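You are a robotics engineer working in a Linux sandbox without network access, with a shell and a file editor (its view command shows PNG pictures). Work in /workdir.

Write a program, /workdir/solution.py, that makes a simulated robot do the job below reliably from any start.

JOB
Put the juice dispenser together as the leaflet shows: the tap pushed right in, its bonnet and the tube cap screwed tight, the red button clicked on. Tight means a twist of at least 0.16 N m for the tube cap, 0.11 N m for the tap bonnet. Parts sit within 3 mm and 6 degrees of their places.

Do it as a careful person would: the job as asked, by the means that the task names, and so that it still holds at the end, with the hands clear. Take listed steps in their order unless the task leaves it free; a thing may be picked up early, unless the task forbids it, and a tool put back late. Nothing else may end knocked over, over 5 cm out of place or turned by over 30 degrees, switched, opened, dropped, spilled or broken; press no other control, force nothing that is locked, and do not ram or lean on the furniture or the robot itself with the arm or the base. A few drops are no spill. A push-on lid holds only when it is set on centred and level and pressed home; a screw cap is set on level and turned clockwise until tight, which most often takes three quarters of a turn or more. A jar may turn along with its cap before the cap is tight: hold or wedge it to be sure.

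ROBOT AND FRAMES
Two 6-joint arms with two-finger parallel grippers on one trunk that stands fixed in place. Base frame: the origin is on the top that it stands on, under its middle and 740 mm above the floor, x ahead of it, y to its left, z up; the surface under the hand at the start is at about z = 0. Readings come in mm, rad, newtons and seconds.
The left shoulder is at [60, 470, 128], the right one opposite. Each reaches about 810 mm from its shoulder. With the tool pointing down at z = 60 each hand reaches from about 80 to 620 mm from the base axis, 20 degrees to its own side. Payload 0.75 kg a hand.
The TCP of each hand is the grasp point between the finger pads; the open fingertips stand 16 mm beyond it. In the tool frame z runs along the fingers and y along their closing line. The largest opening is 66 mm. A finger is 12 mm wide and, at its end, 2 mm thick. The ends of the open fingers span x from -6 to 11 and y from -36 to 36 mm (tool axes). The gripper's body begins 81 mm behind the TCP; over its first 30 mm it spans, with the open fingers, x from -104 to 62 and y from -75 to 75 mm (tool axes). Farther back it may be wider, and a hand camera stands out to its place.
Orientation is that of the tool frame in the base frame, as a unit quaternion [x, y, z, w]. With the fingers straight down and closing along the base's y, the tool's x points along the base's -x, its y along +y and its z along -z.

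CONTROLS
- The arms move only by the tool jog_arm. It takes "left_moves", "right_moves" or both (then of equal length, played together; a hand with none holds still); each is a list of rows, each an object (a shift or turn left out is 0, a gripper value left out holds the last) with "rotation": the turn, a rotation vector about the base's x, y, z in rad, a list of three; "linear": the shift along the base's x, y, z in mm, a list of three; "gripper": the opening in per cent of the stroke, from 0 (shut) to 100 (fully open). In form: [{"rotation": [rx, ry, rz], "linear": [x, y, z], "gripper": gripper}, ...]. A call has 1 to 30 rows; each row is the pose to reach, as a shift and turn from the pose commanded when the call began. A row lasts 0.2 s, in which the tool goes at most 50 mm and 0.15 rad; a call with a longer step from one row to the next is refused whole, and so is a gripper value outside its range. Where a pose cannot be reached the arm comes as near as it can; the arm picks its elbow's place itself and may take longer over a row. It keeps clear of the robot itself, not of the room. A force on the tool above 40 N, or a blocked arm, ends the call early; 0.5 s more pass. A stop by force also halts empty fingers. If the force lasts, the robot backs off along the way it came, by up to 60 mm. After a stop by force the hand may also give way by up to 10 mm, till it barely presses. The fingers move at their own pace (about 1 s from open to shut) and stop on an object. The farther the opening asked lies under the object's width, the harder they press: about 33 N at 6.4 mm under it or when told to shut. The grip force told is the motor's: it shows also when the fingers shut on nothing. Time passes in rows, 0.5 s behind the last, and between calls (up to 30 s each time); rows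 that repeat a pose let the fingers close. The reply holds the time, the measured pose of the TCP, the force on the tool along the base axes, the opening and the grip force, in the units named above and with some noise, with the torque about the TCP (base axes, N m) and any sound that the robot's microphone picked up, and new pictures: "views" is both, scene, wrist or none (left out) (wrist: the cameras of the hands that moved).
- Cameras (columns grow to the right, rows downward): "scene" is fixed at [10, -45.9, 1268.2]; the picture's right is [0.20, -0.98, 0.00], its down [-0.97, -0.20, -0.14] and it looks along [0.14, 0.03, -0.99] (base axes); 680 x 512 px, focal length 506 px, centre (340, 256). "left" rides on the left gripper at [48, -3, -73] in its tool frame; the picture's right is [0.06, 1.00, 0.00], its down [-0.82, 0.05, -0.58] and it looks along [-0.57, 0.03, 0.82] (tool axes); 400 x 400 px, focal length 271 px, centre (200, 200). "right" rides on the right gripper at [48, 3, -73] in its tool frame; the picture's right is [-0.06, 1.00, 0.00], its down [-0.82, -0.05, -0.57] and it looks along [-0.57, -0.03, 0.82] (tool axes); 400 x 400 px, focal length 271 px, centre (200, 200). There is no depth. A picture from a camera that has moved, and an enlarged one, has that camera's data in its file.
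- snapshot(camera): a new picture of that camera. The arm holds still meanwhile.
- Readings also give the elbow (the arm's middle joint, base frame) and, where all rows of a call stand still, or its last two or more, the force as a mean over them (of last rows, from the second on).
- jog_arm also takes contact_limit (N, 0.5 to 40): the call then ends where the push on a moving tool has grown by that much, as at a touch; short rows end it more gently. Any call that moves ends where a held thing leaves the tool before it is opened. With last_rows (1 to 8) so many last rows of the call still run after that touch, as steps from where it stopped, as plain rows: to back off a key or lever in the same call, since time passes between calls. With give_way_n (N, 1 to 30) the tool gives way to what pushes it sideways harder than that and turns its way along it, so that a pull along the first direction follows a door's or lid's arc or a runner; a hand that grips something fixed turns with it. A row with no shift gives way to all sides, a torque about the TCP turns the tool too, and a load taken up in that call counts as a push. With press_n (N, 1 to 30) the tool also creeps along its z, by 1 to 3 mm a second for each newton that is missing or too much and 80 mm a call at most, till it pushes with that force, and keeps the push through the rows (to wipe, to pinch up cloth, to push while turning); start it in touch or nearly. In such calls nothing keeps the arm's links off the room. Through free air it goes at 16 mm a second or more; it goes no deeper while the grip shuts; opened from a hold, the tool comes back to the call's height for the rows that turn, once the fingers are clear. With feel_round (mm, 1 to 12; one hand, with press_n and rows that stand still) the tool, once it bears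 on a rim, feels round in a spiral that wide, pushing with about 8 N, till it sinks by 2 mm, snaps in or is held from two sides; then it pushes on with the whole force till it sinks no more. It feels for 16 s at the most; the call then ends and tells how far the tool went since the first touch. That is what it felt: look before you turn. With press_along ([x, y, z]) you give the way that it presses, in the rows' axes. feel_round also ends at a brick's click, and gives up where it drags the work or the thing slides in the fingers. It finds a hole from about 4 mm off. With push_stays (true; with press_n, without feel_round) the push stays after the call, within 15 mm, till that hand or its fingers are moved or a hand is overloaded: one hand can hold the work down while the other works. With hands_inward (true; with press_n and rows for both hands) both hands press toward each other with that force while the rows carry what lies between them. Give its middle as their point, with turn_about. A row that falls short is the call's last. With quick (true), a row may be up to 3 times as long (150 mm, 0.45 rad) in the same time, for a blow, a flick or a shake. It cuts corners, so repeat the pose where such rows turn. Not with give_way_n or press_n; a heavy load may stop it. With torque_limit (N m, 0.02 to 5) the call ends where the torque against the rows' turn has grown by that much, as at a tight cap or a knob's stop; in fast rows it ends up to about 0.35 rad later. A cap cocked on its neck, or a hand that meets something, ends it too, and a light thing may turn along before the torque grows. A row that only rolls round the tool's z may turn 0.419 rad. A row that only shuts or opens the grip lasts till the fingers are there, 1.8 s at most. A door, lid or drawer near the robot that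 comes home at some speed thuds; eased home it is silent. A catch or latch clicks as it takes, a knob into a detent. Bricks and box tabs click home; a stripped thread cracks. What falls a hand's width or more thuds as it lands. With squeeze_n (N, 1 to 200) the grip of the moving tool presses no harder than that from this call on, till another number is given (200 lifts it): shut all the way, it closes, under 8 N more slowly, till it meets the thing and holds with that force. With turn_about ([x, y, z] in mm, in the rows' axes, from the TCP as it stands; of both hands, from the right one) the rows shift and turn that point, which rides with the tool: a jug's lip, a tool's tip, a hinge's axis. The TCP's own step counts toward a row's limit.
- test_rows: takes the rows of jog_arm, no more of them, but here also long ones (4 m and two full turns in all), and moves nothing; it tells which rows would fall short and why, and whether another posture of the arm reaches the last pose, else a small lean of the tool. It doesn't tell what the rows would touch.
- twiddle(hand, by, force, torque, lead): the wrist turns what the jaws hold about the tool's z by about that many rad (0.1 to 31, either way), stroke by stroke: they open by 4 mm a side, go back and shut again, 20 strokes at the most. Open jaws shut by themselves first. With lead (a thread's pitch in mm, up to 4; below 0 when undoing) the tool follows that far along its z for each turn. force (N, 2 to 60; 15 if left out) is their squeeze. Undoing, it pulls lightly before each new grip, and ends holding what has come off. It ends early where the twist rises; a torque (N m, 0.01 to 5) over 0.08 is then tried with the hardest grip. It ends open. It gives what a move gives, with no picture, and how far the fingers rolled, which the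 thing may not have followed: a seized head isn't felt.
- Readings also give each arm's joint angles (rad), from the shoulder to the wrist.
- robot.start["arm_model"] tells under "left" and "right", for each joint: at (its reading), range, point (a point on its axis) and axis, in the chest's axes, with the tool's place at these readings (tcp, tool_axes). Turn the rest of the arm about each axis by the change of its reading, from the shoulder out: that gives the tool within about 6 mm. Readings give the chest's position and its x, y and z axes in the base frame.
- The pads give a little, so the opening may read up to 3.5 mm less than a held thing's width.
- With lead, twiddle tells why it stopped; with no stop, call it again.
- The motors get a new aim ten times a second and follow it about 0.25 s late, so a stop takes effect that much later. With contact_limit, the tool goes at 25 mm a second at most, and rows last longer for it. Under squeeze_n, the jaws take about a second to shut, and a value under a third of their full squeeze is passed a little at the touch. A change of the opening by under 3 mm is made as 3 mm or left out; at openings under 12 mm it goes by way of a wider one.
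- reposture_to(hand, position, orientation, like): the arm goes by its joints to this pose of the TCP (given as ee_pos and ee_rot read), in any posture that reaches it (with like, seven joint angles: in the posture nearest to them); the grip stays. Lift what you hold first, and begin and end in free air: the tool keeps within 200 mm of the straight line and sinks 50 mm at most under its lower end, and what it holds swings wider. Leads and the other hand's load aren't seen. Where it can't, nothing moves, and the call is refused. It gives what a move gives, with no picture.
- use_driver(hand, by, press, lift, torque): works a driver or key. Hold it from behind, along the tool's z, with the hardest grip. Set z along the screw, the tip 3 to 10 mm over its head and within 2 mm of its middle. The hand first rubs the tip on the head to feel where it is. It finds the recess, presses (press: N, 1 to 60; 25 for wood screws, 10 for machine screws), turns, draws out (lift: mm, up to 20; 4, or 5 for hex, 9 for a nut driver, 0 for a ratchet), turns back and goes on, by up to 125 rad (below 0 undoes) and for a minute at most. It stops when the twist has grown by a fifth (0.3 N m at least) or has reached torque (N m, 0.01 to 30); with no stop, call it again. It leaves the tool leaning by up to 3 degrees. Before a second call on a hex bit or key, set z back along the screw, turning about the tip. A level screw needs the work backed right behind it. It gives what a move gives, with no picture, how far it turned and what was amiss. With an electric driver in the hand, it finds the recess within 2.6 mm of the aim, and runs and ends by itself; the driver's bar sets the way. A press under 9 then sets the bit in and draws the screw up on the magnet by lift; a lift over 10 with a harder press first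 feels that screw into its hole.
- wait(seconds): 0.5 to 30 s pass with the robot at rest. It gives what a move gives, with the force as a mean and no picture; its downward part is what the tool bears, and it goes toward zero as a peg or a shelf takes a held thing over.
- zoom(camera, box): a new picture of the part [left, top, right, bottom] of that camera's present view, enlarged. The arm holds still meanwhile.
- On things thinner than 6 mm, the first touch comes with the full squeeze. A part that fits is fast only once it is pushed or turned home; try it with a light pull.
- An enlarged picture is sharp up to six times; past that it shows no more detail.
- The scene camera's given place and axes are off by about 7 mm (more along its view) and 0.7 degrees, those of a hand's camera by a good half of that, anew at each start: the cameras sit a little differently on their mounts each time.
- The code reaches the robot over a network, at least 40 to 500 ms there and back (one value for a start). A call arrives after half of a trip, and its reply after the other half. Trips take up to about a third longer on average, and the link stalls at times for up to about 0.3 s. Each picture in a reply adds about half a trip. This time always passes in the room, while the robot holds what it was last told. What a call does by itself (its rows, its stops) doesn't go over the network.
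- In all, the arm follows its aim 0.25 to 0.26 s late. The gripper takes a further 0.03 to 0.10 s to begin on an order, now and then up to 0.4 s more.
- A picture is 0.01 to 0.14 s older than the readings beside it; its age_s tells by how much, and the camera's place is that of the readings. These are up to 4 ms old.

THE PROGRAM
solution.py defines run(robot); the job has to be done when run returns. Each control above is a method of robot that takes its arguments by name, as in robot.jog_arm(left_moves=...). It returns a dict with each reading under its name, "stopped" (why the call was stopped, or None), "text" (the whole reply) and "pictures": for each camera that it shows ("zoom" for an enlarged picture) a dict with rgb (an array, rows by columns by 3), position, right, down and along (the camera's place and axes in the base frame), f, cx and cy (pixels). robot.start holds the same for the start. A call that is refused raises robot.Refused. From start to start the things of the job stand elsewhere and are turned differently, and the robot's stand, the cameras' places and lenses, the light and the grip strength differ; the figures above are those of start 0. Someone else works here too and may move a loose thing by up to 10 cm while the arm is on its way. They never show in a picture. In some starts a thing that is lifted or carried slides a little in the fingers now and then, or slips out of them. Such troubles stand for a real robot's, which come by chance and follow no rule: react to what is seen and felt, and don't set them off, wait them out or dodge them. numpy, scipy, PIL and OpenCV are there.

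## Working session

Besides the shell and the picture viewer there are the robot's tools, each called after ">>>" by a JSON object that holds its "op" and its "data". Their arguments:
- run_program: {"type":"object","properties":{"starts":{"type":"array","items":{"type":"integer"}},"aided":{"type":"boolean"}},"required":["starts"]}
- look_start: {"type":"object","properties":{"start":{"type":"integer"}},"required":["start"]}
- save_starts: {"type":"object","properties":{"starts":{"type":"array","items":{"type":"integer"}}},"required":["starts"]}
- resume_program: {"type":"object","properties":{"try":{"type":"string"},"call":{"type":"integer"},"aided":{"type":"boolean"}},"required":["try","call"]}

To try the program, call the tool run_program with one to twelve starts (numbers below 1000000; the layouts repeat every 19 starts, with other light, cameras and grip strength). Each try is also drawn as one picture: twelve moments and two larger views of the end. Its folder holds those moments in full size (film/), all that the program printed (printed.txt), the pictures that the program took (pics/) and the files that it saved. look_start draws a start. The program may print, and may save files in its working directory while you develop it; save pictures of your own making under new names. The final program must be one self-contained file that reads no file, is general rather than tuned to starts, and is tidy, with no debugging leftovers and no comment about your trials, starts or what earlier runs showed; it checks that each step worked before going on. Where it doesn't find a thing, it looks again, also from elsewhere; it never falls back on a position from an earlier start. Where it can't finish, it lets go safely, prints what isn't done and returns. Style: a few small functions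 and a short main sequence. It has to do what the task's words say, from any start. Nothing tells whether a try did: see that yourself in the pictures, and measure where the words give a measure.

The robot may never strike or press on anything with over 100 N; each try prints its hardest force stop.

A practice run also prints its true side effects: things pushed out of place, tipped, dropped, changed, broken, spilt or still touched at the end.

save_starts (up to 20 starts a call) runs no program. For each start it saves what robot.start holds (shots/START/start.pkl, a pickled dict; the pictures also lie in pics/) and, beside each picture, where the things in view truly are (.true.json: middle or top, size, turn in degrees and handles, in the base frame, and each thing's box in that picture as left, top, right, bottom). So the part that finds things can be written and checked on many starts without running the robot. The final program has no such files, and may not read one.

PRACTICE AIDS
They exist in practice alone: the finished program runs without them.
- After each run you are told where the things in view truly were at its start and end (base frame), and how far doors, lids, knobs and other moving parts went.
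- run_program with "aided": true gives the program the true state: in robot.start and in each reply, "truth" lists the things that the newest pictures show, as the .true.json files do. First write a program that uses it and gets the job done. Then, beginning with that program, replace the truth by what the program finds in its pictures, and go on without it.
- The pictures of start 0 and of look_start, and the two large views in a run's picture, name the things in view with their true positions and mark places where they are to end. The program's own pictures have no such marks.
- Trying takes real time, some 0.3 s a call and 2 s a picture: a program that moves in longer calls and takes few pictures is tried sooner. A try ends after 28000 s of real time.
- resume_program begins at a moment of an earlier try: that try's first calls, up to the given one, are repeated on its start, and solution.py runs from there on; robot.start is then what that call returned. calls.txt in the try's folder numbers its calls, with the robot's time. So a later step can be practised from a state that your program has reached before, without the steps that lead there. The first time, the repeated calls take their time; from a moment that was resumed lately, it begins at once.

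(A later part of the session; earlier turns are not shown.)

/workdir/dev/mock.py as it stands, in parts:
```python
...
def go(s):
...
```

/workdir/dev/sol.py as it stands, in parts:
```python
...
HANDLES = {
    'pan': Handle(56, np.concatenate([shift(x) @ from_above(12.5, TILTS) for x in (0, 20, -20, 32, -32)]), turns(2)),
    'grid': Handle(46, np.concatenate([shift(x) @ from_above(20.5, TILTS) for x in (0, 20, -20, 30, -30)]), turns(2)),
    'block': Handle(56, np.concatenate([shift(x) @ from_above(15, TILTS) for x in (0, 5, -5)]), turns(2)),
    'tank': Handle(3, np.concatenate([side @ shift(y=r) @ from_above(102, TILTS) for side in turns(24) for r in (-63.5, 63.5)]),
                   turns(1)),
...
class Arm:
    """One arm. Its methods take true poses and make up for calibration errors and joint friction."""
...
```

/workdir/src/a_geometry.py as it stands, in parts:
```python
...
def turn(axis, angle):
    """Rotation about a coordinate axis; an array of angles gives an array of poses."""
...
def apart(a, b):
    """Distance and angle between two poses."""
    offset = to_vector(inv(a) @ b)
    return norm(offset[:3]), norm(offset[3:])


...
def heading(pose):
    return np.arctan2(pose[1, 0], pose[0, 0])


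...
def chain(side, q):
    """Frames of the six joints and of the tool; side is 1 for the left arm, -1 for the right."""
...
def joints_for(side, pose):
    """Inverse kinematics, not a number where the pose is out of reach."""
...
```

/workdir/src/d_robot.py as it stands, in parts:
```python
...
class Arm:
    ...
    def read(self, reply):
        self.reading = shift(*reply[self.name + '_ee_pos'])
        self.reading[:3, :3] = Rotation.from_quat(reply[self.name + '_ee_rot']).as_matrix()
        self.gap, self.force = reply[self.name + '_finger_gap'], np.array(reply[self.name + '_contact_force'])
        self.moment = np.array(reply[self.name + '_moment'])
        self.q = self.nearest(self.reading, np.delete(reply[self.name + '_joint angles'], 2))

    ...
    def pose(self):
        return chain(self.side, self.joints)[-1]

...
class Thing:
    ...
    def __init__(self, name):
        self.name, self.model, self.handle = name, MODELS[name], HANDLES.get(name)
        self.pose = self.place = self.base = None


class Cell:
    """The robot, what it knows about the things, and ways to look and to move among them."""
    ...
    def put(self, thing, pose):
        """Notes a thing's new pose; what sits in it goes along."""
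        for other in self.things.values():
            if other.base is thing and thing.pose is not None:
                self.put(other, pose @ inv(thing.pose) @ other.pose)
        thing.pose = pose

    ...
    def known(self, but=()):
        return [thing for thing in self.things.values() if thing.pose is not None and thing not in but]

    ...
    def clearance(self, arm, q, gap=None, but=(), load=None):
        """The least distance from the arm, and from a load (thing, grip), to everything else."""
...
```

```bash
cd /workdir; cat src/g_steps.py
```

```text
# ---------------------------------------------------------------- fitting the parts

# Where a part ends in its parent, and how much it can shift there. The heights are counted from that place along the
# way out: where the hand looks, where the part meets the opening, how far it slides in freely, and where it is let go.
# Then the push that it gets, and the things that guide it there.
Seat = namedtuple('Seat', 'parent place play looks mouth free rest force marks')
SWING = adjoint(shift(y=TAP_OUT)) @ spread(1.5, 0.5, 0.003, 0.05) @ adjoint(shift(y=TAP_OUT)).T
SNUG = spread(1, 1, 0.015, 0.01)
SEATS = {
    'pan': Seat('stand', shift(0, -120.2, 6), SNUG, (34, 16), 4, 0, 0, 3, ['stand']),
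    'grid': Seat('stand', shift(0, -120.5, 10), SNUG, (43, 25), 13, 0, 0, 3, ['stand']),
    'block': Seat('stand', shift(z=112), SNUG, (53, 35), 23, 0, 0, 3, ['stand']),
    'tank': Seat('stand', shift(z=135), spread(1.2, 0.3, 0.002, 0.04), (42, 24), 12, 0, 0, 3, ['stand']),
    'tap': Seat('tank', shift(0, -TAP_OUT, SPIGOT_HEIGHT), SWING + SNUG, (50, 35), 21, 21, 0, 14, ['stand', 'tank']),
    'plunger': Seat('tap', shift(z=-6.3), spread(1, 0.7, 0.04, 0.01), (55, 42), 29.3, 0, 0, 2, ['tap']),
    'bonnet': Seat('tap', shift(z=11), SNUG, (58, 42), 20, 12.4, 6, 5, ['tap', 'plunger']),
    'button': Seat('tap', shift(z=32), SNUG, (37, 21), 12, 4, 0, 32, ['tap', 'plunger']),
    'tube': Seat('tank', shift(z=4), spread(1, 1.5, 0.02, 0.01), (132, 60, 28), 17, 0, 0, 3, ['stand', 'tank']),
    'cap': Seat('tube', shift(z=108), SNUG, (40, 24), 12, 6, 6, 4, ['tube']),
    'lid': Seat('tank', shift(z=112), SNUG, (45, 25), 8, 0, 0, 8, ['stand', 'tank']),
}
ON_TAP = ('plunger', 'bonnet', 'button')
DITHER = (0, 0), (1, 0), (-1, 0), (0, 1), (0, -1), (1.8, 0), (-1.8, 0)


def seat_of(cell, thing):
    """The pose in which the part belongs, and the way out of it."""
    seat = SEATS[thing.name]
    pose = cell.things[seat.parent].pose @ seat.place
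    return pose, -pose[:3, Y] if thing.name == 'tap' else pose[:3, Z]


def expect_seated(cell, thing, height=0):
    pose, out = seat_of(cell, thing)
    cell.expect(thing, shift(*height * out) @ pose, SEATS[thing.name].play)


def misfit(cell, thing, height):
    """How far a part is beside its seat, how far above the given height, and by what angle it is askew."""
    pose, out = seat_of(cell, thing)
    offset, spins = thing.pose[:3, 3] - pose[:3, 3], thing.handle.turns
    if len(spins) > 2:
        angle = np.arccos(min(thing.pose[:3, Z] @ pose[:3, Z], 1))
    else:
        angle = min(apart(thing.pose, pose @ spin)[1] for spin in spins)
    return norm(np.cross(offset, out)), offset @ out - height, angle


def look_at_seat(cell, arm, thing, afresh):
    """Measures the things that guide a part, which may have shifted, and the part if it is held."""
    seat = SEATS[thing.name]
    view = cell.hand_view(arm, seat_of(cell, thing)[0][:3, 3] + 25 * UP, 2) if thing.name in ON_TAP else cell.hand_view(arm)
    if arm.held:
        check_hold(cell, view, arm)
    seen = []
    for mark in (cell.things[name] for name in seat.marks):
        if afresh and mark.name in SEATS:
            expect_seated(cell, mark)
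        seen.append(cell.sight(view, mark))
    return view if seen[0] or seen[-1] else None


def clear_look(cell, arm, tool, target):
    """The tool pose beside the given one from which the held thing hides least of the target."""
    steps = np.array([(0, 0, 0)] + [(r * np.cos(a), r * np.sin(a), 0) for r in (12, 24, 36) for a in circle(8)])
    poses, lens = np.array([shift(*step) @ tool for step in steps]), arm.lens
    cost, shown = effort(cell, arm, poses, [], arm.gap, load=(arm.held, arm.grip)), []
    for pose in poses:
        into = inv(pose @ cell.survey.mount(lens.stance))
        lens.blockers = [(other.model, into @ (pose @ arm.grip if other is arm.held else other.pose))
                         for other in cell.known(but=[target]) if other is arm.held or other.base]
        shown.append(len(lens.project(target.model, into @ target.pose)[0]))
    return poses[np.argmin(0.2 * cost + norm(steps, axis=1) / 120 - np.array(shown) / max(*shown, 1))]


def tool_over(cell, arm, spin, height, aside=(0, 0)):
    """The tool pose that holds the part at this height over its seat; a part for the stem is kept in line with it."""
    thing = arm.held
    pose, out = seat_of(cell, thing)
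    if 'plunger' in SEATS[thing.name].marks:
        stem = apply(inv(pose) @ cell.things['plunger'].pose, 50 * UP)
        pose = pose @ shift(*stem[:2] * np.clip((height - 8) / 6, thing.name == 'button', 1))
    tool = shift(*height * out) @ pose @ spin @ inv(arm.grip)
    across = tool[:3, Y] - out * (tool[:3, Y] @ out)
    return shift(*aside[0] * np.cross(across, out) + aside[1] * across) @ tool


def enter(cell, arm, spin, aside):
    """Feels the held part into its opening and pushes it in; tells whether it went."""
    seat = SEATS[arm.held.name]
    out = seat_of(cell, arm.held)[1]
    arm.glide(tool_over(cell, arm, spin, seat.looks[-1]))
    arm.glide(tool_over(cell, arm, spin, seat.mouth + 5, aside), 5)
    arm.settle(tool_over(cell, arm, spin, seat.mouth + 3, aside), 0.4 + np.abs(out))
    for height in max(seat.mouth - 7.5, seat.free), seat.free:
        goal = tool_over(cell, arm, spin, height, aside)
        arm.glide(goal, 3, free=False)
        if -arm.error(goal)[:3] @ out > 4:
            return False
    goal = tool_over(cell, arm, spin, seat.rest, aside)
    arm.push(goal, -out, min(seat.force + max(arm.force @ out, 0), 35), 6, 2)
    return -arm.error(goal)[:3] @ out < 4 and (cell.snapped or arm.held.name != 'button')


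def insert(cell, arm, spin):
    """Brings the held part to its seat by sight, trying a little to each side if it does not go in."""
    thing = arm.held
    seat = SEATS[thing.name]
    cell.travel(arm, tool_over(cell, arm, spin, seat.looks[0]))
    for attempt, aside in enumerate(DITHER):
        seen = False
        for k, height in enumerate(seat.looks[-1:] if attempt else seat.looks):
            arm.glide(tool_over(cell, arm, spin, height), 8)
            arm.glide(clear_look(cell, arm, tool_over(cell, arm, spin, height), cell.things[seat.parent]))
            seen |= bool(look_at_seat(cell, arm, thing, k == 0))
        if not seen:
            raise Trouble(f'the place for the {thing.name} does not show')
        if enter(cell, arm, spin, aside):
            return
        arm.relax()
    arm.glide(tool_over(cell, arm, spin, seat.looks[0]), 8)
    raise Trouble(f'the {thing.name} does not go in')


def check_seated(cell, arm, thing, height):
    """Looks whether the part sits at this height over its seat."""
    for _ in range(2):
        view = look_at_seat(cell, arm, thing, True) or cell.hand_view(arm)
        pose, out = seat_of(cell, thing)
        cell.expect(thing, thing.pose, SEATS[thing.name].play + spread(2, 2, 0.02, 0.03))
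        if cell.sight(view, thing):
            beside, above, askew = misfit(cell, thing, height)
            if beside < 3.5 and abs(above) < 3.5 and askew < 0.11:
                thing.base = cell.things[SEATS[thing.name].parent]
                return
        next(views_of(cell, arm, thing.pose[:3, 3], (170, 230), 1), None)
    raise Trouble(f'the {thing.name} does not sit in its place')


def brace(cell, arm, busy):
    """Holds the tank down at the back of its rim, with shut fingers, clear of the other arm's postures."""
    slants = np.radians(np.arange(-50, 51, 10))
    poses = cell.things['tank'].pose @ np.array(
        [turn(Z, side) @ shift(0, 63.5, 120) @ turn(Z, slant) @ turn(X, PI / 2 + 0.36) @ turn(Z, roll) @ shift(x, 0, 8)
         for side in np.radians([45, -45, 55, -55]) for roll, x in ((PI / 2, 11.3), (-PI / 2, -15.7)) for slant in slants])
    cost = effort(cell, arm, shift(z=14) @ poses, [25 * UP], 0) + 0.5 * np.tile(np.abs(slants), 8)
    ok = np.isfinite(cost)
    room = np.min([arm.room_beside(joints_for(arm.side, poses[ok]), q) for q in busy], axis=0, initial=np.inf)
    cost[ok] += np.where(room > 0, 0.05 * np.maximum(40 - room, 0), np.inf)
    if np.isinf(cost.min()):
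        raise Trouble(f'the {arm.name} arm cannot hold the tank down')
    pose = poses[cost.argmin()]
    cell.travel(arm, shift(z=35) @ pose, 0)
    arm.glide(shift(z=14) @ pose)
    arm.settle(shift(z=12) @ pose, (2, 2, 2))
    arm.glide(shift(z=6) @ pose, 3)
    arm.push(pose, -UP, max(arm.force[Z], 0) + 18, 12)


def withdraw(cell, arm):
    """Lifts the hand off whatever it touches and parks the arm."""
    if np.abs(arm.joints - REST).max() > 0.1:
        arm.relax()
        if cell.clearance(arm, arm.joints) < 8 and slack(joints_for(arm.side, shift(z=30) @ arm.pose)) > -0.1:
            arm.glide(shift(z=30) @ arm.pose)
        cell.travel(arm, REST)


def approach(cell, thing):
    """The pose in which a part belongs, and the offsets from it that it comes by."""
    (goal, out), looks = seat_of(cell, thing), SEATS[thing.name].looks
    return goal, np.outer([looks[-1], looks[0]], out)


def fit(cell, thing):
    """Fetches a part, sets it in its place and checks it."""
    seat, out = SEATS[thing.name], seat_of(cell, thing)[1]
    goal, offsets = approach(cell, thing)
    arm = fetch(cell, thing, goal, offsets)
    spin = best_turn(cell, arm, thing, goal, inv(arm.grip)[None], offsets, arm.gap + 4)[1][0]
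    if thing.name in ON_TAP:
        tools = [tool_over(cell, arm, spin, height) for height in (0, *seat.looks)]
        brace(cell, arm.other, joints_for(arm.side, np.array(tools)))
    insert(cell, arm, spin)
    release(cell, arm, 31 * out)
    withdraw(cell, arm.other)
    check_seated(cell, arm, thing, seat.rest)
    withdraw(cell, arm)


# ---------------------------------------------------------------- bringing the stand within reach

# Where the left hand reaches tap and tube from straight above, with the stand's front toward the robot or away from it.
WORKPLACES = shift(255, 55) @ turn(Z, -PI / 2), shift(195, 60) @ turn(Z, PI / 2)
RING_PINCHES = np.concatenate([turn(Z, side) @ shift(y=69) @ half @ from_above(143, TILTS[:7])
                               for side in np.radians(np.arange(-150, 151, 15)) for half in turns(2)])
# The point of the stand about which its friction on the table acts, and how far that friction is spread.
FOOT_CENTRE, FOOT_RADIUS = np.array([0, -30, 0]), 90


def workplace(cell):
    return min(WORKPLACES, key=lambda pose: apart(pose, cell.things['stand'].pose)[1])


def clear_the_way(cell, stand):
    """Moves loose parts out of the path along which the stand is to be drawn."""
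    path = [(stand.model[:1], pose) for pose in between(stand.pose, workplace(cell), 30, 0.1)]
    for thing in cell.known():
        if thing.handle and not thing.base:
            points = apply(thing.pose, SURFACE[thing.name]) * (1, 1, 0)
            if min(distance(model, pose, points).min() for model, pose in path) < 25:
                persist(cell, thing, lambda cell, thing: move_aside(cell, thing, path))


def drag(cell, arm, stand, goal):
    """Draws the stand by its ring toward the goal, pinching where it will turn as it should."""
    pinches = stand.pose @ RING_PINCHES
    moves = (goal @ RING_PINCHES - pinches)[:, :3, 3] * (1, 1, 0)
    levers = (pinches[:, :3, 3] - apply(stand.pose, FOOT_CENTRE)) * (1, 1, 0)
    yaws = np.cross(levers, moves)[:, Z] / (FOOT_RADIUS ** 2 + (levers ** 2).sum(1))
    cost = 10 * np.abs(yaws - to_vector(goal @ inv(stand.pose))[5]) + np.arccos(-pinches[:, Z, Z].clip(-1, 1))
    cost += effort(cell, arm, pinches, [40 * UP], 26, [stand])
    cost += effort(cell, arm, goal @ RING_PINCHES, [40 * UP], 26, [stand])
    if np.isinf(cost.min()):
        raise Trouble('the stand is out of reach')
    pinch, move, yaw = RING_PINCHES[cost.argmin()], moves[cost.argmin()], yaws[cost.argmin()]
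    cell.travel(arm, shift(z=40) @ stand.pose @ pinch, 26)
    spot(cell, arm, stand)
    arm.glide(shift(z=5) @ stand.pose @ pinch)
    arm.settle(stand.pose @ pinch, (1.5, 1.5, 1))
    start = arm.pose
    arm.set_gap(0)
    for share in np.linspace(0, 1, int(norm(move) / 20) + 2)[1:]:
        arm.push(nudged(start, share * np.r_[move, 0, 0, yaw]), move / norm(move), 33, 0, 6)
    arm.relax()
    cell.expect(stand, arm.pose @ inv(start) @ stand.pose, on_table(stand.pose, 6, 0.1))
    arm.set_gap(26)
    arm.glide(shift(z=45) @ arm.pose)
    next(views_of(cell, arm, apply(stand.pose, np.array([0, -30, 80])), (260, 340), 1), None)
    spot(cell, arm, stand)


def bring_near(cell, stand):
    """Draws the stand, a short way at a time, to where the screw caps can be turned."""
    clear_the_way(cell, stand)
    for _ in range(12):
        goal = workplace(cell)
        length, angle = apart(stand.pose, goal)
        if length < 12 and angle < 0.15:
            return withdraw(cell, cell.left)
        drag(cell, cell.left, stand, between(stand.pose, goal, 80, 0.4)[0])
    raise Trouble('the stand does not come within reach')


def fit_in_stand(cell, thing):
    """Fits a part where the stand is, if an arm can; else draws the stand near and takes the tank out of the way."""
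    stand, tank = cell.things['stand'], cell.things['tank']
    if best_arm(cell, thing, thing.pose, *approach(cell, thing))[0] > 5:
        persist(cell, stand, bring_near)
        goal = seat_of(cell, thing)[0]
        if apart(tank.pose, goal)[0] < 230 and np.isinf(best_arm(cell, thing, thing.pose, *approach(cell, thing))[0]):
            persist(cell, tank, lambda cell, tank: move_aside(cell, tank, [([Tube(130, 0, 10)], goal)]))
    fit(cell, thing)


# ---------------------------------------------------------------- screwing

def free_rolls(cell, arm, thing):
    """The longest run of postures, in clockwise order, in which the upright hand can be around the thing."""
    q = np.tile(joints_for(arm.side, shift(*thing.pose[:3, 3]) @ from_above(9, [0], 0)[0]), (113, 1))
    q[:, 5] = -arm.side * np.linspace(-2.8, 2.8, len(q))
    near = [other for other in cell.known() if norm(other.pose[:2, 3] - thing.pose[:2, 3]) < 10]
    free = (slack(q) > -0.1) & (cell.clearance(arm, q, opening(thing, 9), [o for o in near if o.name != 'tank']) > 3.5)
    runs = np.split(np.arange(len(q)), np.flatnonzero(np.diff(free)) + 1)
    run = max(runs, key=lambda run: free[run].sum() - 0.02 * abs(run.mean() - len(q) / 2))
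    if free[run].sum() < 8:
        raise Trouble(f'there is no room to turn the {thing.name}')
    return q[run]


def straddle(cell, arm, thing):
    """Brings the open, upright fingers around a fitted part; returns the postures through which they can turn it."""
    rolls = free_rolls(cell, arm, thing)
    for height in 38, 22:
        cell.travel(arm, shift(z=height) @ chain(arm.side, rolls[len(rolls) // 2])[-1], opening(thing, 12))
        view = look_at_seat(cell, arm, thing, True) or cell.hand_view(arm)
        cell.expect(thing, thing.pose, spread(2, 2, 0.02, 0.01))
        if not cell.sight(view, thing):
            raise Trouble(f'the {thing.name} does not show')
        rolls = free_rolls(cell, arm, thing)
    tool = chain(arm.side, rolls[len(rolls) // 2])[-1]
    arm.settle(shift(z=20) @ tool, (1, 1, 3))
    arm.glide(shift(z=3) @ tool, 5)
    return rolls


def regrip(cell, arm, thing, tool):
    """Opens the fingers around the thing, takes them to the tool pose and shuts them."""
    arm.relax()
    arm.set_gap(opening(thing, 9))
    arm.follow([joints_for(arm.side, tool)])
    arm.settle(tool, (0.8, 0.8, 1))
    arm.set_gap(0)
    if abs(arm.gap + 1.5 - thing.handle.width) > 4:
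        raise Trouble(f'the fingers miss the {thing.name}')


def leave(cell, arm, thing):
    """Lets go of a screwed part and checks that it is right down."""
    arm.relax()
    arm.set_gap(opening(thing, 9))
    arm.glide(shift(z=35) @ arm.pose)
    expect_seated(cell, thing)
    check_seated(cell, arm, thing, 0)
    withdraw(cell, arm)


def tighten(arm, tool, span, torque, force=None):
    """Turns the gripped part clockwise from the tool pose by up to the span; tells whether it took the torque."""
    turned, twist = 0.0, 0.0
    while turned < span - 0.02:
        step = min(0.07 if twist > 0.08 or force else 0.22, span - turned)
        arm.bear(tool @ turn(Z, turned), tool @ turn(Z, turned + step), force)
        turned, twist = turned + step, arm.twist()
        if twist > torque - 0.04 and arm.twist(4) > torque:
            return True
    return False


def screw_bonnet(cell, bonnet):
    arm = cell.left
    rolls = straddle(cell, arm, bonnet)
    tool, span = chain(arm.side, rolls[0])[-1], abs(rolls[-1, 5] - rolls[0, 5])
    left = max(misfit(cell, bonnet, 0)[1], 0)
    for turned in np.arange(0, 10 * PI, span):
        regrip(cell, arm, bonnet, shift(z=-min(turned / PI, left)) @ tool)
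        if tighten(arm, shift(z=-min(turned / PI, left)) @ tool, span, 0.18):
            return leave(cell, arm, bonnet)
    raise Trouble('the bonnet does not come tight')


def wedge(cell, arm, cap, tool):
    """Leans the tube till its foot jams in the socket and turns the cap on; tells whether it came tight."""
    foot = cell.things['tube'].pose[:3, 3]
    inward = SHOULDER[arm.side] - foot
    pivot = shift(*foot) @ turn(Z, np.arctan2(inward[Y], inward[X])) @ shift(x=20)
    leans = pivot @ turn(Y, np.radians([0, 0, 0, 0, 3, 6, 8, 10, 11, 12, 13])) @ inv(pivot) @ tool
    regrip(cell, arm, cap, tool)
    for last, pose in zip(leans, leans[1:]):
        arm.bear(last, pose, 12)
    tight = tighten(arm, leans[-1], 1.1, 0.23, 12)
    arm.relax()
    leans = leans[:2:-1] @ turn(Z, to_vector(inv(leans[-1]) @ arm.pose)[5])
    for last, pose in zip(leans, leans[1:]):
        arm.bear(last, pose, 8)
    return tight


def screw_cap(cell, cap):
    """Runs the cap down while pressing the tube against its socket, and then tightens it with the tube wedged."""
    arm = cell.left
    rolls = straddle(cell, arm, cap)
    left, span = max(misfit(cell, cap, 0)[1], 0), abs(rolls[-1, 5] - rolls[0, 5])
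    for turned in np.arange(0, 4.6 * PI, span):
        tool = shift(z=-min(1.5 * turned / PI, left)) @ chain(arm.side, rolls[0])[-1]
        regrip(cell, arm, cap, tool)
        poses = tool @ turn(Z, np.r_[0, 0, np.arange(0, span, 0.4)])
        for last, pose in zip(poses, poses[1:]):
            arm.bear(last, pose, 13)
            if arm.twist() > 0.2:
                break
    tool = shift(z=-left) @ chain(arm.side, rolls[np.abs(rolls[:, 5] - 0.4 * arm.side).argmin()])[-1]
    if not any(wedge(cell, arm, cap, tool) for _ in range(10)):
        raise Trouble('the cap does not come tight')
    leave(cell, arm, cap)


def square_up(cell, bonnet):
    """Takes the tap by its bonnet, pushes it home once more and swings the tank to the middle of its notch."""
    arm, stand = cell.left, cell.things['stand']
    rolls = straddle(cell, arm, bonnet)
    tool = chain(arm.side, rolls[len(rolls) // 2])[-1]
    regrip(cell, arm, bonnet, tool)
    inward = cell.things['tap'].pose[:3, Y]
    arm.push(tool, inward, max(-arm.force @ inward, 0) + 10, 8, 2)
    arm.relax()
    aside = apply(inv(stand.pose), bonnet.pose[:3, 3])[X]
    goal = shift(*-aside * stand.pose[:3, X]) @ arm.pose @ turn(Z, aside / TAP_OUT)
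    arm.glide(goal, 3, free=False)
    arm.settle(goal, (1.5, 1, 3))
    cell.expect(cell.things['tank'], stand.pose @ SEATS['tank'].place, SEATS['tank'].play)
    leave(cell, arm, bonnet)
```

```bash
cd /workdir/dev; cat dbg.py mock.py build.py lay.py; ls; python3 lay.py
```

```text
import sys,pickle,time,os; sys.path.insert(0,'/workdir/dev')
import numpy as np, cv2, sol
from sol import *
np.set_printoptions(precision=1,suppress=True,linewidth=200)
NAMES={'dispenser stand':'stand','drip pan':'pan','drip grid':'grid','cooling block':'block','juice tank':'tank','tap body':'tap','valve plunger':'plunger','ice tube':'tube','tank lid':'lid','tap bonnet':'bonnet','tap button':'button','tube cap':'cap','tap holder':'holder','leaflet':'leaflet'}
class S: keep=True; calls=0; n=0; truth={}; log=None; t0=time.time(); cell=None
def log(*a):
    if S.log is None: S.log=open('log.txt','a')
    print(*a,file=S.log,flush=True)
def tpose(t):
    n=NAMES[t['name']]; M=shift(*t['centre'])@turn(Z,np.radians(t['yaw']))
    if n=='tap': return M@(turn(Z,-PI/2)@turn(Y,PI/2) if t['tilt']>45 else np.eye(4))@shift(0,-22,4.3)
    M[2,3]=t['foot_top_z'][0] if t['tilt']<1 else t['centre'][2]-t['size'][2]/2
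    return M@shift(y={'stand':44.3,'tank':11.3}.get(n,0))
def note(reply):
    for t in reply.get('truth') or []:
        if t['name'] in NAMES: S.truth[NAMES[t['name']]]=t
def vec(M):
    v=to_vector(M); return np.r_[v[:3],np.degrees(v[3:])]
def overlay(view,model,pose,text='',scale=1.5):
    im=cv2.resize(((view.rgb/255.)**.7*255).astype(np.uint8),None,fx=scale,fy=scale,interpolation=cv2.INTER_CUBIC)
    own,pts,uv,n,_=view.project(model,pose,5)
    for u,v in (uv+.5)*scale-.5: cv2.circle(im,(int(round(u*8)),int(round(v*8))),7,(0,255,0),-1,cv2.LINE_AA,3)
    cv2.putText(im,text,(3,16),0,.55,(255,0,255),1,cv2.LINE_AA); return im
def dump(im,name=''):
    os.makedirs('fit',exist_ok=True); cv2.imwrite('fit/%03d_%s.jpg'%(S.n,name),im[...,::-1],[1,88]); S.n+=1
def wrap(cls,name,after):
    f=getattr(cls,name)
    def g(*a,**k):
        r=f(*a,**k); after(r,*a,**k); return r
    setattr(cls,name,g)
def on_call(r,cell,control,**k):
    S.calls+=1; note(r); S.cell=cell
    extra=' / '.join(l for l in r['text'].split('\n') if l.strip() and not l.startswith(('left_','right_','chest','time_s','truth','pictures')) and 'joints allow a turn' not in l)
    if control not in('snapshot','zoom') and (r.get('stopped') or control!='jog_arm' or set(k)&{'press_n','give_way_n'} or extra):
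        log('  #%d t=%.0f'%(S.calls,r.get('time_s',0)),control,{a:b for a,b in k.items() if 'moves' not in a},'STOP:',r.get('stopped'),'|',extra[:500])
wrap(Cell,'call',on_call)
def on_match(fit,cell,view,thing,guess,cov):
    W=cell.survey.camera(view)[0]@fit.pose; e=''
    if thing.name in S.truth and view.arm: e='vs truth %s'%vec(inv(tpose(S.truth[thing.name]))@W)
    log('  fit %d %s %s score %.2f n %d surprise %.1f moved'%(S.n,view.arm.name if view.arm else 'scene',thing.name,fit.score,fit.count,getattr(fit,'surprise',-1)),vec(inv(guess)@fit.pose),e)
    os.makedirs('fit',exist_ok=True); pickle.dump(dict(name=thing.name,rgb=view.rgb,f=view.f,centre=view.centre,mask=view.mask.astype(bool),blockers=[(next(n for n in MODELS if MODELS[n] is m),p) for m,p in view.blockers],guess=guess,cov=cov,pose=fit.pose,camera=cell.survey.camera(view)[0],truth=S.truth.get(thing.name),held=bool(view.arm and view.arm.held is thing)),open('fit/p%03d_%s.pkl'%(S.n,thing.name),'wb')) if S.keep else 0
    dump(overlay(view,thing.model,fit.pose,'%d %s %.2f'%(S.n,thing.name,fit.score),1.5 if view.arm else 1),thing.name)
wrap(Cell,'match',on_match)
def state(arm,tag='',goal=None):
    log(tag,arm.name,'at',arm.pose[:3,3],'' if goal is None else 'err %s'%np.r_[arm.pose[:3,3]-goal[:3,3],vec(arm.pose@inv(goal))[3:]],'F',arm.force,'M',arm.moment.tolist(),'gap',arm.gap)
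def truth(cell,*names):
    cell.call('snapshot',camera='scene')
    for n in names:
        t=S.truth[n]; log('  TRUTH',n,t['centre'],'yaw',t['yaw'],'tilt',t['tilt'],t['foot_top_z'],'in stand',vec(inv(tpose(S.truth['stand']))@tpose(t)))
def shot(cell,cam,point=None,size=120,tag='shot'):
    p=cell.call('snapshot',camera=cam)['pictures'][cam] if cam!='scene' or point is None else cell.robot.start['pictures'].get('scene') or cell.scene0
    if point is not None:
        v=View(p); X_=apply(inv(v.mount),np.array(point,float)); u=v.pixels(X_); W,H=v.size; hh=min(H/2,max(H/12,size/2*v.f/X_[2])); hw=hh*W/H
        u=np.clip(u,(hw,hh),(W-hw,H-hh)); p=cell.call('zoom',camera=cam,box=[int(x) for x in(u[0]-hw,u[1]-hh,u[0]+hw,u[1]+hh)])['pictures']['zoom']
    im=((p['rgb']/255.)**.7*255).astype(np.uint8); im=cv2.resize(im,None,fx=1.5,fy=1.5,interpolation=cv2.INTER_CUBIC) if cam!='scene' else im
    cv2.putText(im,'%d %s'%(S.n,tag),(3,16),0,.55,(255,0,255),1,cv2.LINE_AA); dump(im,tag)
def checkpoint(cell,name):
    robot,cell.robot=cell.robot,None
    sv=cell.survey; keep=[]
    for v,_,_ in sv.sightings: keep.append((v,dict(v.__dict__))); 
    for v,_ in keep: v.rgb=v.image=v.maps=v.mask=None; v.blockers=[]
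    reply,cell.reply=cell.reply,None
    pickle.dump((cell,S.calls,S.truth),open(name+'.pkl','wb')); cell.robot=robot; cell.reply=reply
    for v,d in keep[::-1]: v.__dict__.update(d)
    log('CHECKPOINT',name,'call',S.calls); print('checkpoint',name,S.calls)
def restore(robot,path):
    cell,S.calls,S.truth=pickle.load(open('/workdir/runs/'+path+'.pkl','rb')); cell.robot=robot; cell.reply=robot.start; S.cell=cell
    for t in cell.things.values(): t.model=MODELS[t.name]
    for a in cell.arms:
        if not hasattr(a,'lens'): a.lens=next(v for v,_,_ in cell.survey.sightings if v.arm is a)
    return cell
def from_truth(cell,start):
    import json
    cell.scene0=cell.robot.start['pictures']['scene']
    for s in('scene','left','right'):
        for t in json.load(open(f'/workdir/shots/{start%19}/pics/000_{s}.true.json'))['things']:
            if t['name'] in NAMES: S.truth[NAMES[t['name']]]=t
    note(cell.robot.start); rng=np.random.default_rng(1)
    for n,t in S.truth.items():
        M=shift(*rng.normal(0,3,2))@tpose(t); c=adjoint(inv(M)@shift(*M[:3,3]))
        cell.expect(cell.things[n],M,c@spread(8,0.3,0.003,0.06)@c.T)

def timed(cls,name):
    f=getattr(cls,name)
    def g(*a,**k):
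        t=time.time(); r=f(*a,**k)
        if time.time()-t>1.0: log('  slow',name,'%.1fs'%(time.time()-t),len(r) if isinstance(r,list) else None)
        return r
    setattr(cls,name,g)
timed(Cell,'route')
import sys,pickle,time,traceback,json
import numpy as np, sol
from sol import *
from dbg import tpose,vec
from lay import layout
import importlib; importlib.reload(sol); from sol import *
np.set_printoptions(precision=1,suppress=True,linewidth=200)
class Robot:
    class Refused(Exception): pass
    def __init__(s): s.start=pickle.load(open('/workdir/shots/0/start.pkl','rb'))
OUT=[]; ROOM=[99,'']
def jog(self,poses,gap=None):
    q=joints_for(self.side,poses[-1])
    if np.isnan(q).any(): OUT.append('[unreachable]'); return False
    self.reading=self.command=poses[-1]; self.q=q; self.force=np.zeros(3)
    if gap is not None: self.gap=gap or max(0,self.cell.things[CUR[0]].handle.width-1.5 if CUR[0] in HANDLES and self.side==CUR[1] else 0)
    if self.held: self.held.pose=self.pose@self.grip
    return True
CUR=['',1]
sol.DEAD_BAND[:]=0
Arm.jog=jog
def push(self,goal,way,force,beyond=4,step=3): self.jog([goal]); self.cell.snapped=True
Arm.push=push
def bear(self,last,goal,force=None): self.jog([goal]); self.n=getattr(self,'n',0)+1
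Arm.bear=bear
Arm.twist=lambda self,readings=1: .3 if self.n%40>37 else 0
Cell.hand_view=lambda self,arm,point=None,zoom=2: arm.lens
Cell.sight=lambda self,view,thing,least=0: True
Cell.sight_held=lambda self,view,arm,least=0: True
def wrapf(name,f):
    g=getattr(sol,name)
    def h(*a,**k): f(*a,**k); return g(*a,**k)
    setattr(sol,name,h)
def onpick(cell,arm,thing,grasp):
    CUR[:]=thing.name,arm.side; P=thing.pose@grasp
    OUT.append('%s:%s lean %d'%(thing.name,arm.name[0],round(np.degrees(np.arccos(min(1,-P[2,2]))))))
wrapf('pick',onpick)
wrapf('put_down',lambda c,a,p: OUT.append('->(%d,%d)'%tuple(p[:2,3])))
wrapf('enter',lambda c,a,s,d: OUT.append('q6 %d sl %.2f'%(np.degrees(a.q[5]),slack(a.q))))
wrapf('drag',lambda c,a,s,g: (OUT.append('d'),CUR.__setitem__(0,'')))
def onregrip(c,a,t,tool): CUR[:]=t.name,a.side
wrapf('regrip',onregrip)
fr=sol.free_rolls
def free_rolls(c,a,t):
    r=fr(c,a,t); m='rolls %d..%d'%tuple(np.degrees(r[[0,-1],5]))
    if OUT[-1]!=m: OUT.append(m)
    return r
sol.free_rolls=free_rolls
sol.persist=lambda c,t,a: a(c,t)
def go(s):
    c=Cell(Robot()); D=layout(s); T=c.things; T['clutter'].pose=None
    for n in D: c.expect(T[n],tpose(D[n]),spread(1,1,.01,.01))
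    T['plunger'].base=T['holder']
    for a in c.arms: a.jog([chain(a.side,REST)[-1]])
    t=time.time(); OUT.clear()
    for text,action,name in STEPS:
        try: action(c,T[name])
        except Trouble as e:
            OUT.append('!!!! %s: %s (line %s)'%(text,e,[f.name for f in traceback.extract_tb(e.__traceback__)][1:])); break
        OUT.append('|')
    print(s,'%.0fs'%(time.time()-t),' '.join(OUT),flush=True); return c
if __name__=='__main__':
    for s in map(int,sys.argv[1:]): go(s)
import glob
open('/workdir/dev/sol.py','w').write(''.join(open(f).read() for f in sorted(glob.glob('/workdir/src/*.py'))))
import json
from dbg import *
def layout(s):
    D={}
    for c in('scene','left','right'):
        for t in json.load(open(f'/workdir/shots/{s}/pics/000_{c}.true.json'))['things']:
            if t['name'] in NAMES: D[NAMES[t['name']]]=t
    for n,k,c,yaw in(('leaflet',0,(629,-338,133),-91),('leaflet',4,(629,-280,133),-90),('tap button',2,(250,-328,8),0),('valve plunger',9,(180,-340,35),0)):
        if k==s: D[NAMES[n]]=dict(name=n,centre=list(c),yaw=yaw,tilt=0,foot_top_z=[10 if k==9 else 0,0],size=[0,0,0])
    return D
if __name__=='__main__':
    N='stand pan grid block tank tap holder plunger bonnet button tube cap lid leaflet'.split()
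    print('  ',*['%-13s'%n for n in N])
    for s in range(19):
        D=layout(s); print('%2d'%s,*[('%d,%d'%tuple(tpose(D[n])[:2,3])+(',%d'%D[n]['yaw'] if n in('stand','tank','tap','holder') else '')).ljust(13) if n in D else '-'.ljust(13) for n in N])
    print(layout(0)['tap'],layout(0)['holder'],layout(0)['plunger'],layout(0)['leaflet'])
    print([ (s,layout(s)['tap']['tilt'],layout(s)['tap']['foot_top_z']) for s in range(19) if 'tap' in layout(s)])
__pycache__
build.py
conv.py
dbg.py
dims.py
ex.py
fits.py
kin.py
lay.py
lib0.py
meas.py
mock.py
plot.py
scenes.py
self1.py
self2.py
sheet.py
showlog.py
sol.py
sol_old.py
t1.py
t10.py
t11.py
t12.py
t13.py
t14.py
t15.py
t2.pkl
t2.py
t3.pkl
t3.py
t4.py
t5.py
t6.py
t7.py
t8.py
t9.py
vis0.py
   stand         pan           grid          block         tank          tap           holder        plunger       bonnet        button        tube          cap           lid           leaflet      
 0 298,-8,88     176,210       243,354       270,510       430,201,-122  268,-364,2    194,-242,-72  185,-282      121,9         350,-421      451,-146      308,-145      442,-293      629,-338     
 1 408,-25,-77   178,-92       167,119       127,285       368,290,95    181,-393,89   270,-305,-90  249,-340      278,-176      98,-336       410,-194      340,-190      418,-360      624,-321     
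 2 328,41,95     213,259       426,453       275,420       417,260,43    68,-273,-84   202,-152,-94  179,-186      309,-100      250,-328      469,-140      397,-89       392,-323      619,-216     
 3 294,3,96      345,457       269,258       218,457       508,229,47    89,-76,-109   265,-213,-85  247,-249      170,-170      154,-333      440,-158      387,-258      396,-374      629,-250     
 4 412,0,-88     385,202       227,157       277,345       592,246,60    192,-26,-152  234,-232,-77  221,-271      331,-133      165,-341      456,-172      338,-248      398,-418      629,-280     
 5 428,2,-87     146,101       179,314       450,429       404,250,47    289,-421,-134 284,-252,-79  270,-291      211,-121      86,-204       423,-146      327,-131      433,-276      619,-336     
 6 418,5,-79     200,200       447,391       233,351       524,207,139   301,-154,-162 213,-262,-91  192,-297      198,-127      173,-385      429,-166      354,-155      370,-319      627,-265     
 7 240,-20,87    302,157       153,356       79,166        372,335,-54   35,-174,56    227,-314,-93  205,-348      167,-177      244,-478      483,-41       359,-176      368,-323      575,-320     
 8 431,-3,-92    230,147       375,187       256,479       523,210,177   34,-244,-13   272,-309,-86  253,-345      81,-106       184,-347      440,-130      260,-176      420,-281      627,-261     
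 9 339,-61,-89   46,238        105,54        336,100       490,183,16    174,-176,-42  205,-308,-98  180,-340      67,-216       63,-315       378,-204      303,-183      362,-339      579,-330     
10 386,-34,-85   171,253       520,298       277,350       498,144,103   83,-230,126   233,-331,-94  210,-364      158,-68       337,-523      423,-222      301,-215      367,-341      570,-353     
11 394,6,-95     162,106       251,210       137,323       392,271,-11   169,-375,-37  282,-263,-93  259,-297      183,-110      136,-247      450,-119      296,-127      380,-451      601,-291     
12 300,94,88     250,311       282,479       142,191       437,304,2     437,-162,154  206,-208,-117 171,-230      110,40        362,-451      426,-77       188,-55       374,-317      578,-213     
13 333,-16,93    176,165       301,243       233,411       495,167,-108  153,-135,-22  285,-267,-90  264,-302      203,22        97,-296       428,-131      271,-153      432,-259      628,-300     
14 313,-39,-85   344,381       107,125       223,166       402,195,43    89,-177,151   223,-323,-92  201,-357      249,-226      331,-503      409,-200      341,-228      351,-351      568,-354     
15 350,50,-90    266,395       411,517       4,175         483,229,-109  146,-94,170   225,-245,-89  204,-280      118,-8        12,-243       349,-135      220,-87       353,-270      550,-274     
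16 258,-27,-103  481,12        195,154       174,347       380,324,-27   349,-502,29   167,-317,-112 135,-342      168,-184      185,-425      467,-103      336,-194      360,-320      565,-388     
17 554,63,-88    200,231       155,16        251,441       413,270,141   292,66,-90    238,-242,-96  214,-275      176,-137      95,-332       442,-169      332,-40       368,-388      629,-280     
18 421,5,-73     177,-2        309,251       166,259       449,349,61    224,-446,-28  270,-255,-90  249,-290      81,-177       174,-338      430,-182      358,-209      412,-371      629,-280     
{'name': 'tap body', 'centre': [290.0, -359.0, 12.0], 'size': [25.0, 68.0, 56.0], 'yaw': 2.0, 'tilt': 90, 'foot_top_z': [-1.0, 25.0]} {'name': 'tap holder', 'centre': [194.0, -242.0, 14.0], 'size': [110.0, 80.0, 29.0], 'yaw': -72.0, 'tilt': 0, 'foot_top_z': [0.0, 29.0], 'box': [0, 0, 82, 35]} {'name': 'valve plunger', 'centre': [185.0, -282.0, 35.0], 'size': [12.0, 12.0, 50.0], 'yaw': -72.0, 'tilt': 0, 'foot_top_z': [10.0, 60.0]} {'name': 'leaflet', 'centre': [629, -338, 133], 'yaw': -91, 'tilt': 0, 'foot_top_z': [0, 0], 'size': [0, 0, 0]}
[(0, 90, [-1.0, 25.0]), (1, 90, [-1.0, 25.0]), (2, 90, [-1.0, 25.0]), (3, 90, [-1.0, 25.0]), (4, 90, [-1.0, 25.0]), (5, 90, [-1.0, 25.0]), (6, 90, [-1.0, 25.0]), (7, 90, [-1.0, 25.0]), (8, 90, [-1.0, 25.0]), (9, 90, [-1.0, 25.0]), (10, 90, [-1.0, 25.0]), (11, 90, [-1.0, 25.0]), (12, 90, [-1.0, 25.0]), (13, 90, [-1.0, 25.0]), (14, 90, [-1.0, 25.0]), (15, 90, [-1.0, 25.0]), (16, 90, [-1.0, 25.0]), (17, 90, [-1.0, 25.0]), (18, 90, [-1.0, 25.0])]
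```

View /workdir/start0/pics/000_scene.png

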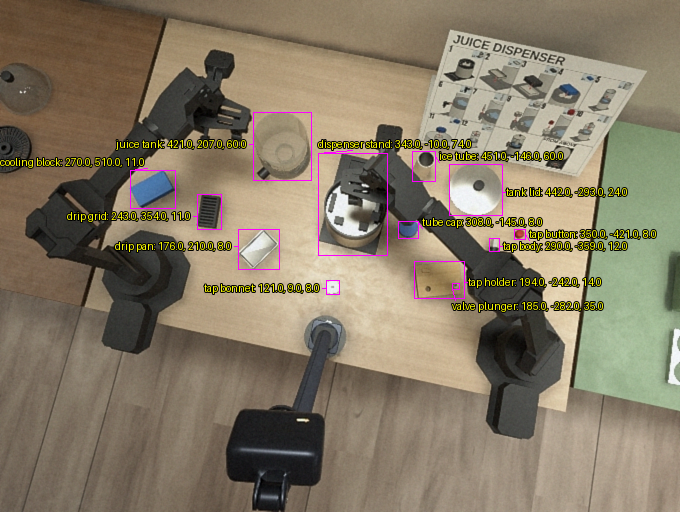

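```bash
cd /workdir/dev; python3 build.py; cat > t16.py <<'E'
import mock
from mock import *
g=Arm.glide
def glide(self,goal,pace=12,free=True):
    try: g(self,goal,pace,free)
    except Trouble:
        print('from',self.pose[:3,3],np.degrees(self.joints),'to',goal[:3,3],np.degrees(joints_for(self.side,goal)), 'axis',goal[:3,2]*100); raise
Arm.glide=glide
go(int(sys.argv[1]))
E
python3 t16.py 4 & python3 t16.py 3; wait
```

```text
from [213.6  27.  305.1] [  81.2   18.5   55.9  -22.4   82.5 -136.2] to [195.4  60.  289.1] [72.5  nan  nan  nan  nan  nan] axis [-29.8 -43.8 -84.8]
3 32s pan:l lean 32 q6 116 sl 0.53 | grid:l lean 32 q6 119 sl 0.55 | block:l lean 24 q6 151 sl 0.31 | d d | tank:l lean 0 q6 -14 sl 0.35 | tap:r lean 0 q6 121 sl 0.58 | plunger:r lean 32 q6 138 sl 0.41 | bonnet:r lean 32 q6 124 sl 0.51 | rolls -80..-160 | button:r lean 24 q6 143 sl 0.36 | tube:r lean 40 q6 0 sl 0.71 | cap:r lean 32 !!!! set the cap on: the right arm cannot go straight to its goal (line ['fit', 'insert', 'glide', 'glide'])
from [258.3   8.8 305.1] [ 60.9  15.2  60.7  17.9  77.4 145.8] to [254.1  46.3 289.1] [  74.8   21.7   54.1  -15.6   76.2 -150.5] axis [ 37.3  37.7 -84.8]
4 55s pan:l lean 32 q6 123 sl 0.32 | grid:l lean 32 q6 124 sl 0.38 | block:l lean 24 q6 138 sl 0.45 | tap:r lean 0 ->(140,-120) d d d | tank:l lean 16 q6 141 sl 0.43 | tap:l lean 32 q6 74 sl 0.24 | plunger:r lean 16 q6 -151 sl 0.31 | bonnet:r lean 16 q6 -150 sl 0.32 | rolls 120..31 | button:r lean 16 q6 -150 sl 0.32 | tube:r lean 40 q6 154 sl 0.25 | cap:r lean 32 !!!! set the cap on: the right arm cannot go straight to its goal (line ['fit', 'insert', 'glide', 'glide'])
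```

```bash
cd /workdir/src; python3 - <<'E'
import re
p='d_robot.py'; s=open(p).read()
s=s.replace('''        """Notes a thing's new pose; what sits in it goes along."""
''','''        """Notes a thing's new pose; what sits in it goes along."""
        if thing.round:
            pose = pose @ turn(Z, -heading(pose))
''')
s=s.replace('''        self.pose = self.place = self.base = None
''','''        self.round = name in HANDLES and len(self.handle.turns) > 2
        self.pose = self.place = self.base = None
''')
open(p,'w').write(s)
p='g_steps.py'; s=open(p).read()
s=s.replace('''    offset, spins = thing.pose[:3, 3] - pose[:3, 3], thing.handle.turns
    if len(spins) > 2:
        angle = np.arccos(min(thing.pose[:3, Z] @ pose[:3, Z], 1))
    else:
        angle = min(apart(thing.pose, pose @ spin)[1] for spin in spins)
''','''    offset = thing.pose[:3, 3] - pose[:3, 3]
    if thing.round:
        angle = np.arccos(min(thing.pose[:3, Z] @ pose[:3, Z], 1))
    else:
        angle = min(apart(thing.pose, pose @ spin)[1] for spin in thing.handle.turns)
''')
open(p,'w').write(s)
E
cd ../dev; python3 build.py; cat > t16.py <<'E'
import mock
from mock import *
g=Cell.travel
def travel(self,arm,goal,gap=None):
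    try: g(self,arm,goal,gap)
    except Trouble:
        q = goal if goal.ndim == 1 else joints_for(arm.side, goal)
        ld=arm.held and (arm.held,arm.grip)
        print('from',arm.pose[:3,3],np.degrees(arm.joints),'to',chain(arm.side,q)[-1][:3,3],np.degrees(q),'rooms',self.clearance(arm,np.array([arm.joints,q]),max(arm.gap,gap or 0),load=ld),'held',arm.held and arm.held.name)
        for t in self.known():
            r=self.clearance(arm,np.array([arm.joints,q]),max(arm.gap,gap or 0),but=[o for o in self.known() if o is not t],load=ld)
            if r.min()<14: print('   ',t.name,r)
        raise
Cell.travel=travel
for s in sys.argv[1:]: go(int(s))
E
python3 t16.py 0 10 4 & python3 t16.py 2 16 3; wait
```

```text
from [246.7 239.4  60.5] [ 45.5  17.6 106.    8.2  87.5  12.9] to [314.7 102.9  60.5] [ 46.   12.3 114.2  38.7  35.2 108.7] rooms [7.6 3.7] held pan
    stand [31.2  3.7]
    tank [ 7.6 10.4]
2 20s d d pan:l lean 32 !!!! fit the drip pan: the left arm finds no free way (line ['fit_in_stand', 'fit', 'insert', 'travel', 'travel'])
from [355.  470.  492.2] [  0.  -11.5  51.6   0.  108.9   0. ] to [ 98.9 -79.1  78.9] [88.1 39.  59.9 -6.1 75.7 49.3] rooms [40.  13.9] held None
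    pole [40.  13.9]
0 32s bonnet:l lean 0 ->(100,-80) d d tank:l lean 0 ->(480,260) pan:l lean 32 q6 102 sl 0.43 | grid:l lean 32 q6 107 sl 0.46 | block:l lean 0 q6 -19 sl 0.63 | | tank:l lean 8 q6 151 sl 0.31 | tap:r lean 0 q6 122 sl 0.63 | plunger:r lean 32 q6 134 sl 0.47 | bonnet:l lean 8 !!!! set the bonnet on: the left arm finds no free way (line ['fit', 'fetch', 'h', 'pick', 'travel', 'travel'])
from [497.4 304.9  70.7] [ 21.8  11.  113.8  -6.3  23.4   9.9] to [264.  -21.1  83.7] [ 63.2  21.1  95.3  20.   35.1 -35.3] rooms [40.   4.4] held grid
    stand [40.   4.4]
10 12s pan:l lean 32 q6 140 sl 0.28 | grid:l lean 32 !!!! fit the drip grid: the left arm finds no free way (line ['fit_in_stand', 'fit', 'insert', 'travel', 'travel'])
from [  86.6 -155.1   59.1] [ 83.2  41.1  65.6  19.5  45.8 142.9] to [ 76.6  62.  152.5] [ 110.5    9.5  141.3 -123.8   72.7   66. ] rooms [39.9 40. ] held tap
16 46s pan:l lean 32 q6 118 sl 0.24 | grid:l lean 32 q6 121 sl 0.32 | block:l lean 16 q6 -42 sl 0.82 | d d | tank:l lean 8 q6 -20 sl 0.51 | tap:r lean 0 ->(80,-160) tap:l lean 32 !!!! push the tap in: the left arm finds no free way (line ['fit', 'insert', 'travel', 'travel'])
3 31s pan:l lean 32 q6 116 sl 0.53 | grid:l lean 32 q6 119 sl 0.55 | block:l lean 24 q6 151 sl 0.31 | d d | tank:l lean 0 q6 -14 sl 0.35 | tap:r lean 0 q6 121 sl 0.58 | plunger:r lean 32 q6 138 sl 0.41 | bonnet:r lean 32 q6 124 sl 0.51 | rolls -80..-160 | button:r lean 24 q6 143 sl 0.36 | tube:r lean 40 q6 0 sl 0.71 | cap:r lean 32 q6 -141 sl 0.46 | rolls 160..-160 | rolls -80..-160 | lid:r lean 40 q6 -134 sl 0.48 |
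4 58s pan:l lean 32 q6 123 sl 0.32 | grid:l lean 32 q6 124 sl 0.38 | block:l lean 24 q6 138 sl 0.45 | tap:r lean 0 ->(140,-120) d d d | tank:l lean 16 q6 141 sl 0.43 | tap:l lean 32 q6 74 sl 0.24 | plunger:r lean 16 q6 -151 sl 0.31 | bonnet:r lean 16 q6 -150 sl 0.32 | rolls 120..31 | button:r lean 16 q6 -150 sl 0.32 | tube:r lean 40 q6 154 sl 0.25 | cap:r lean 32 q6 -147 sl 0.37 | rolls 160..-160 | rolls 120..31 | lid:r lean 40 q6 -141 sl 0.41 |
```

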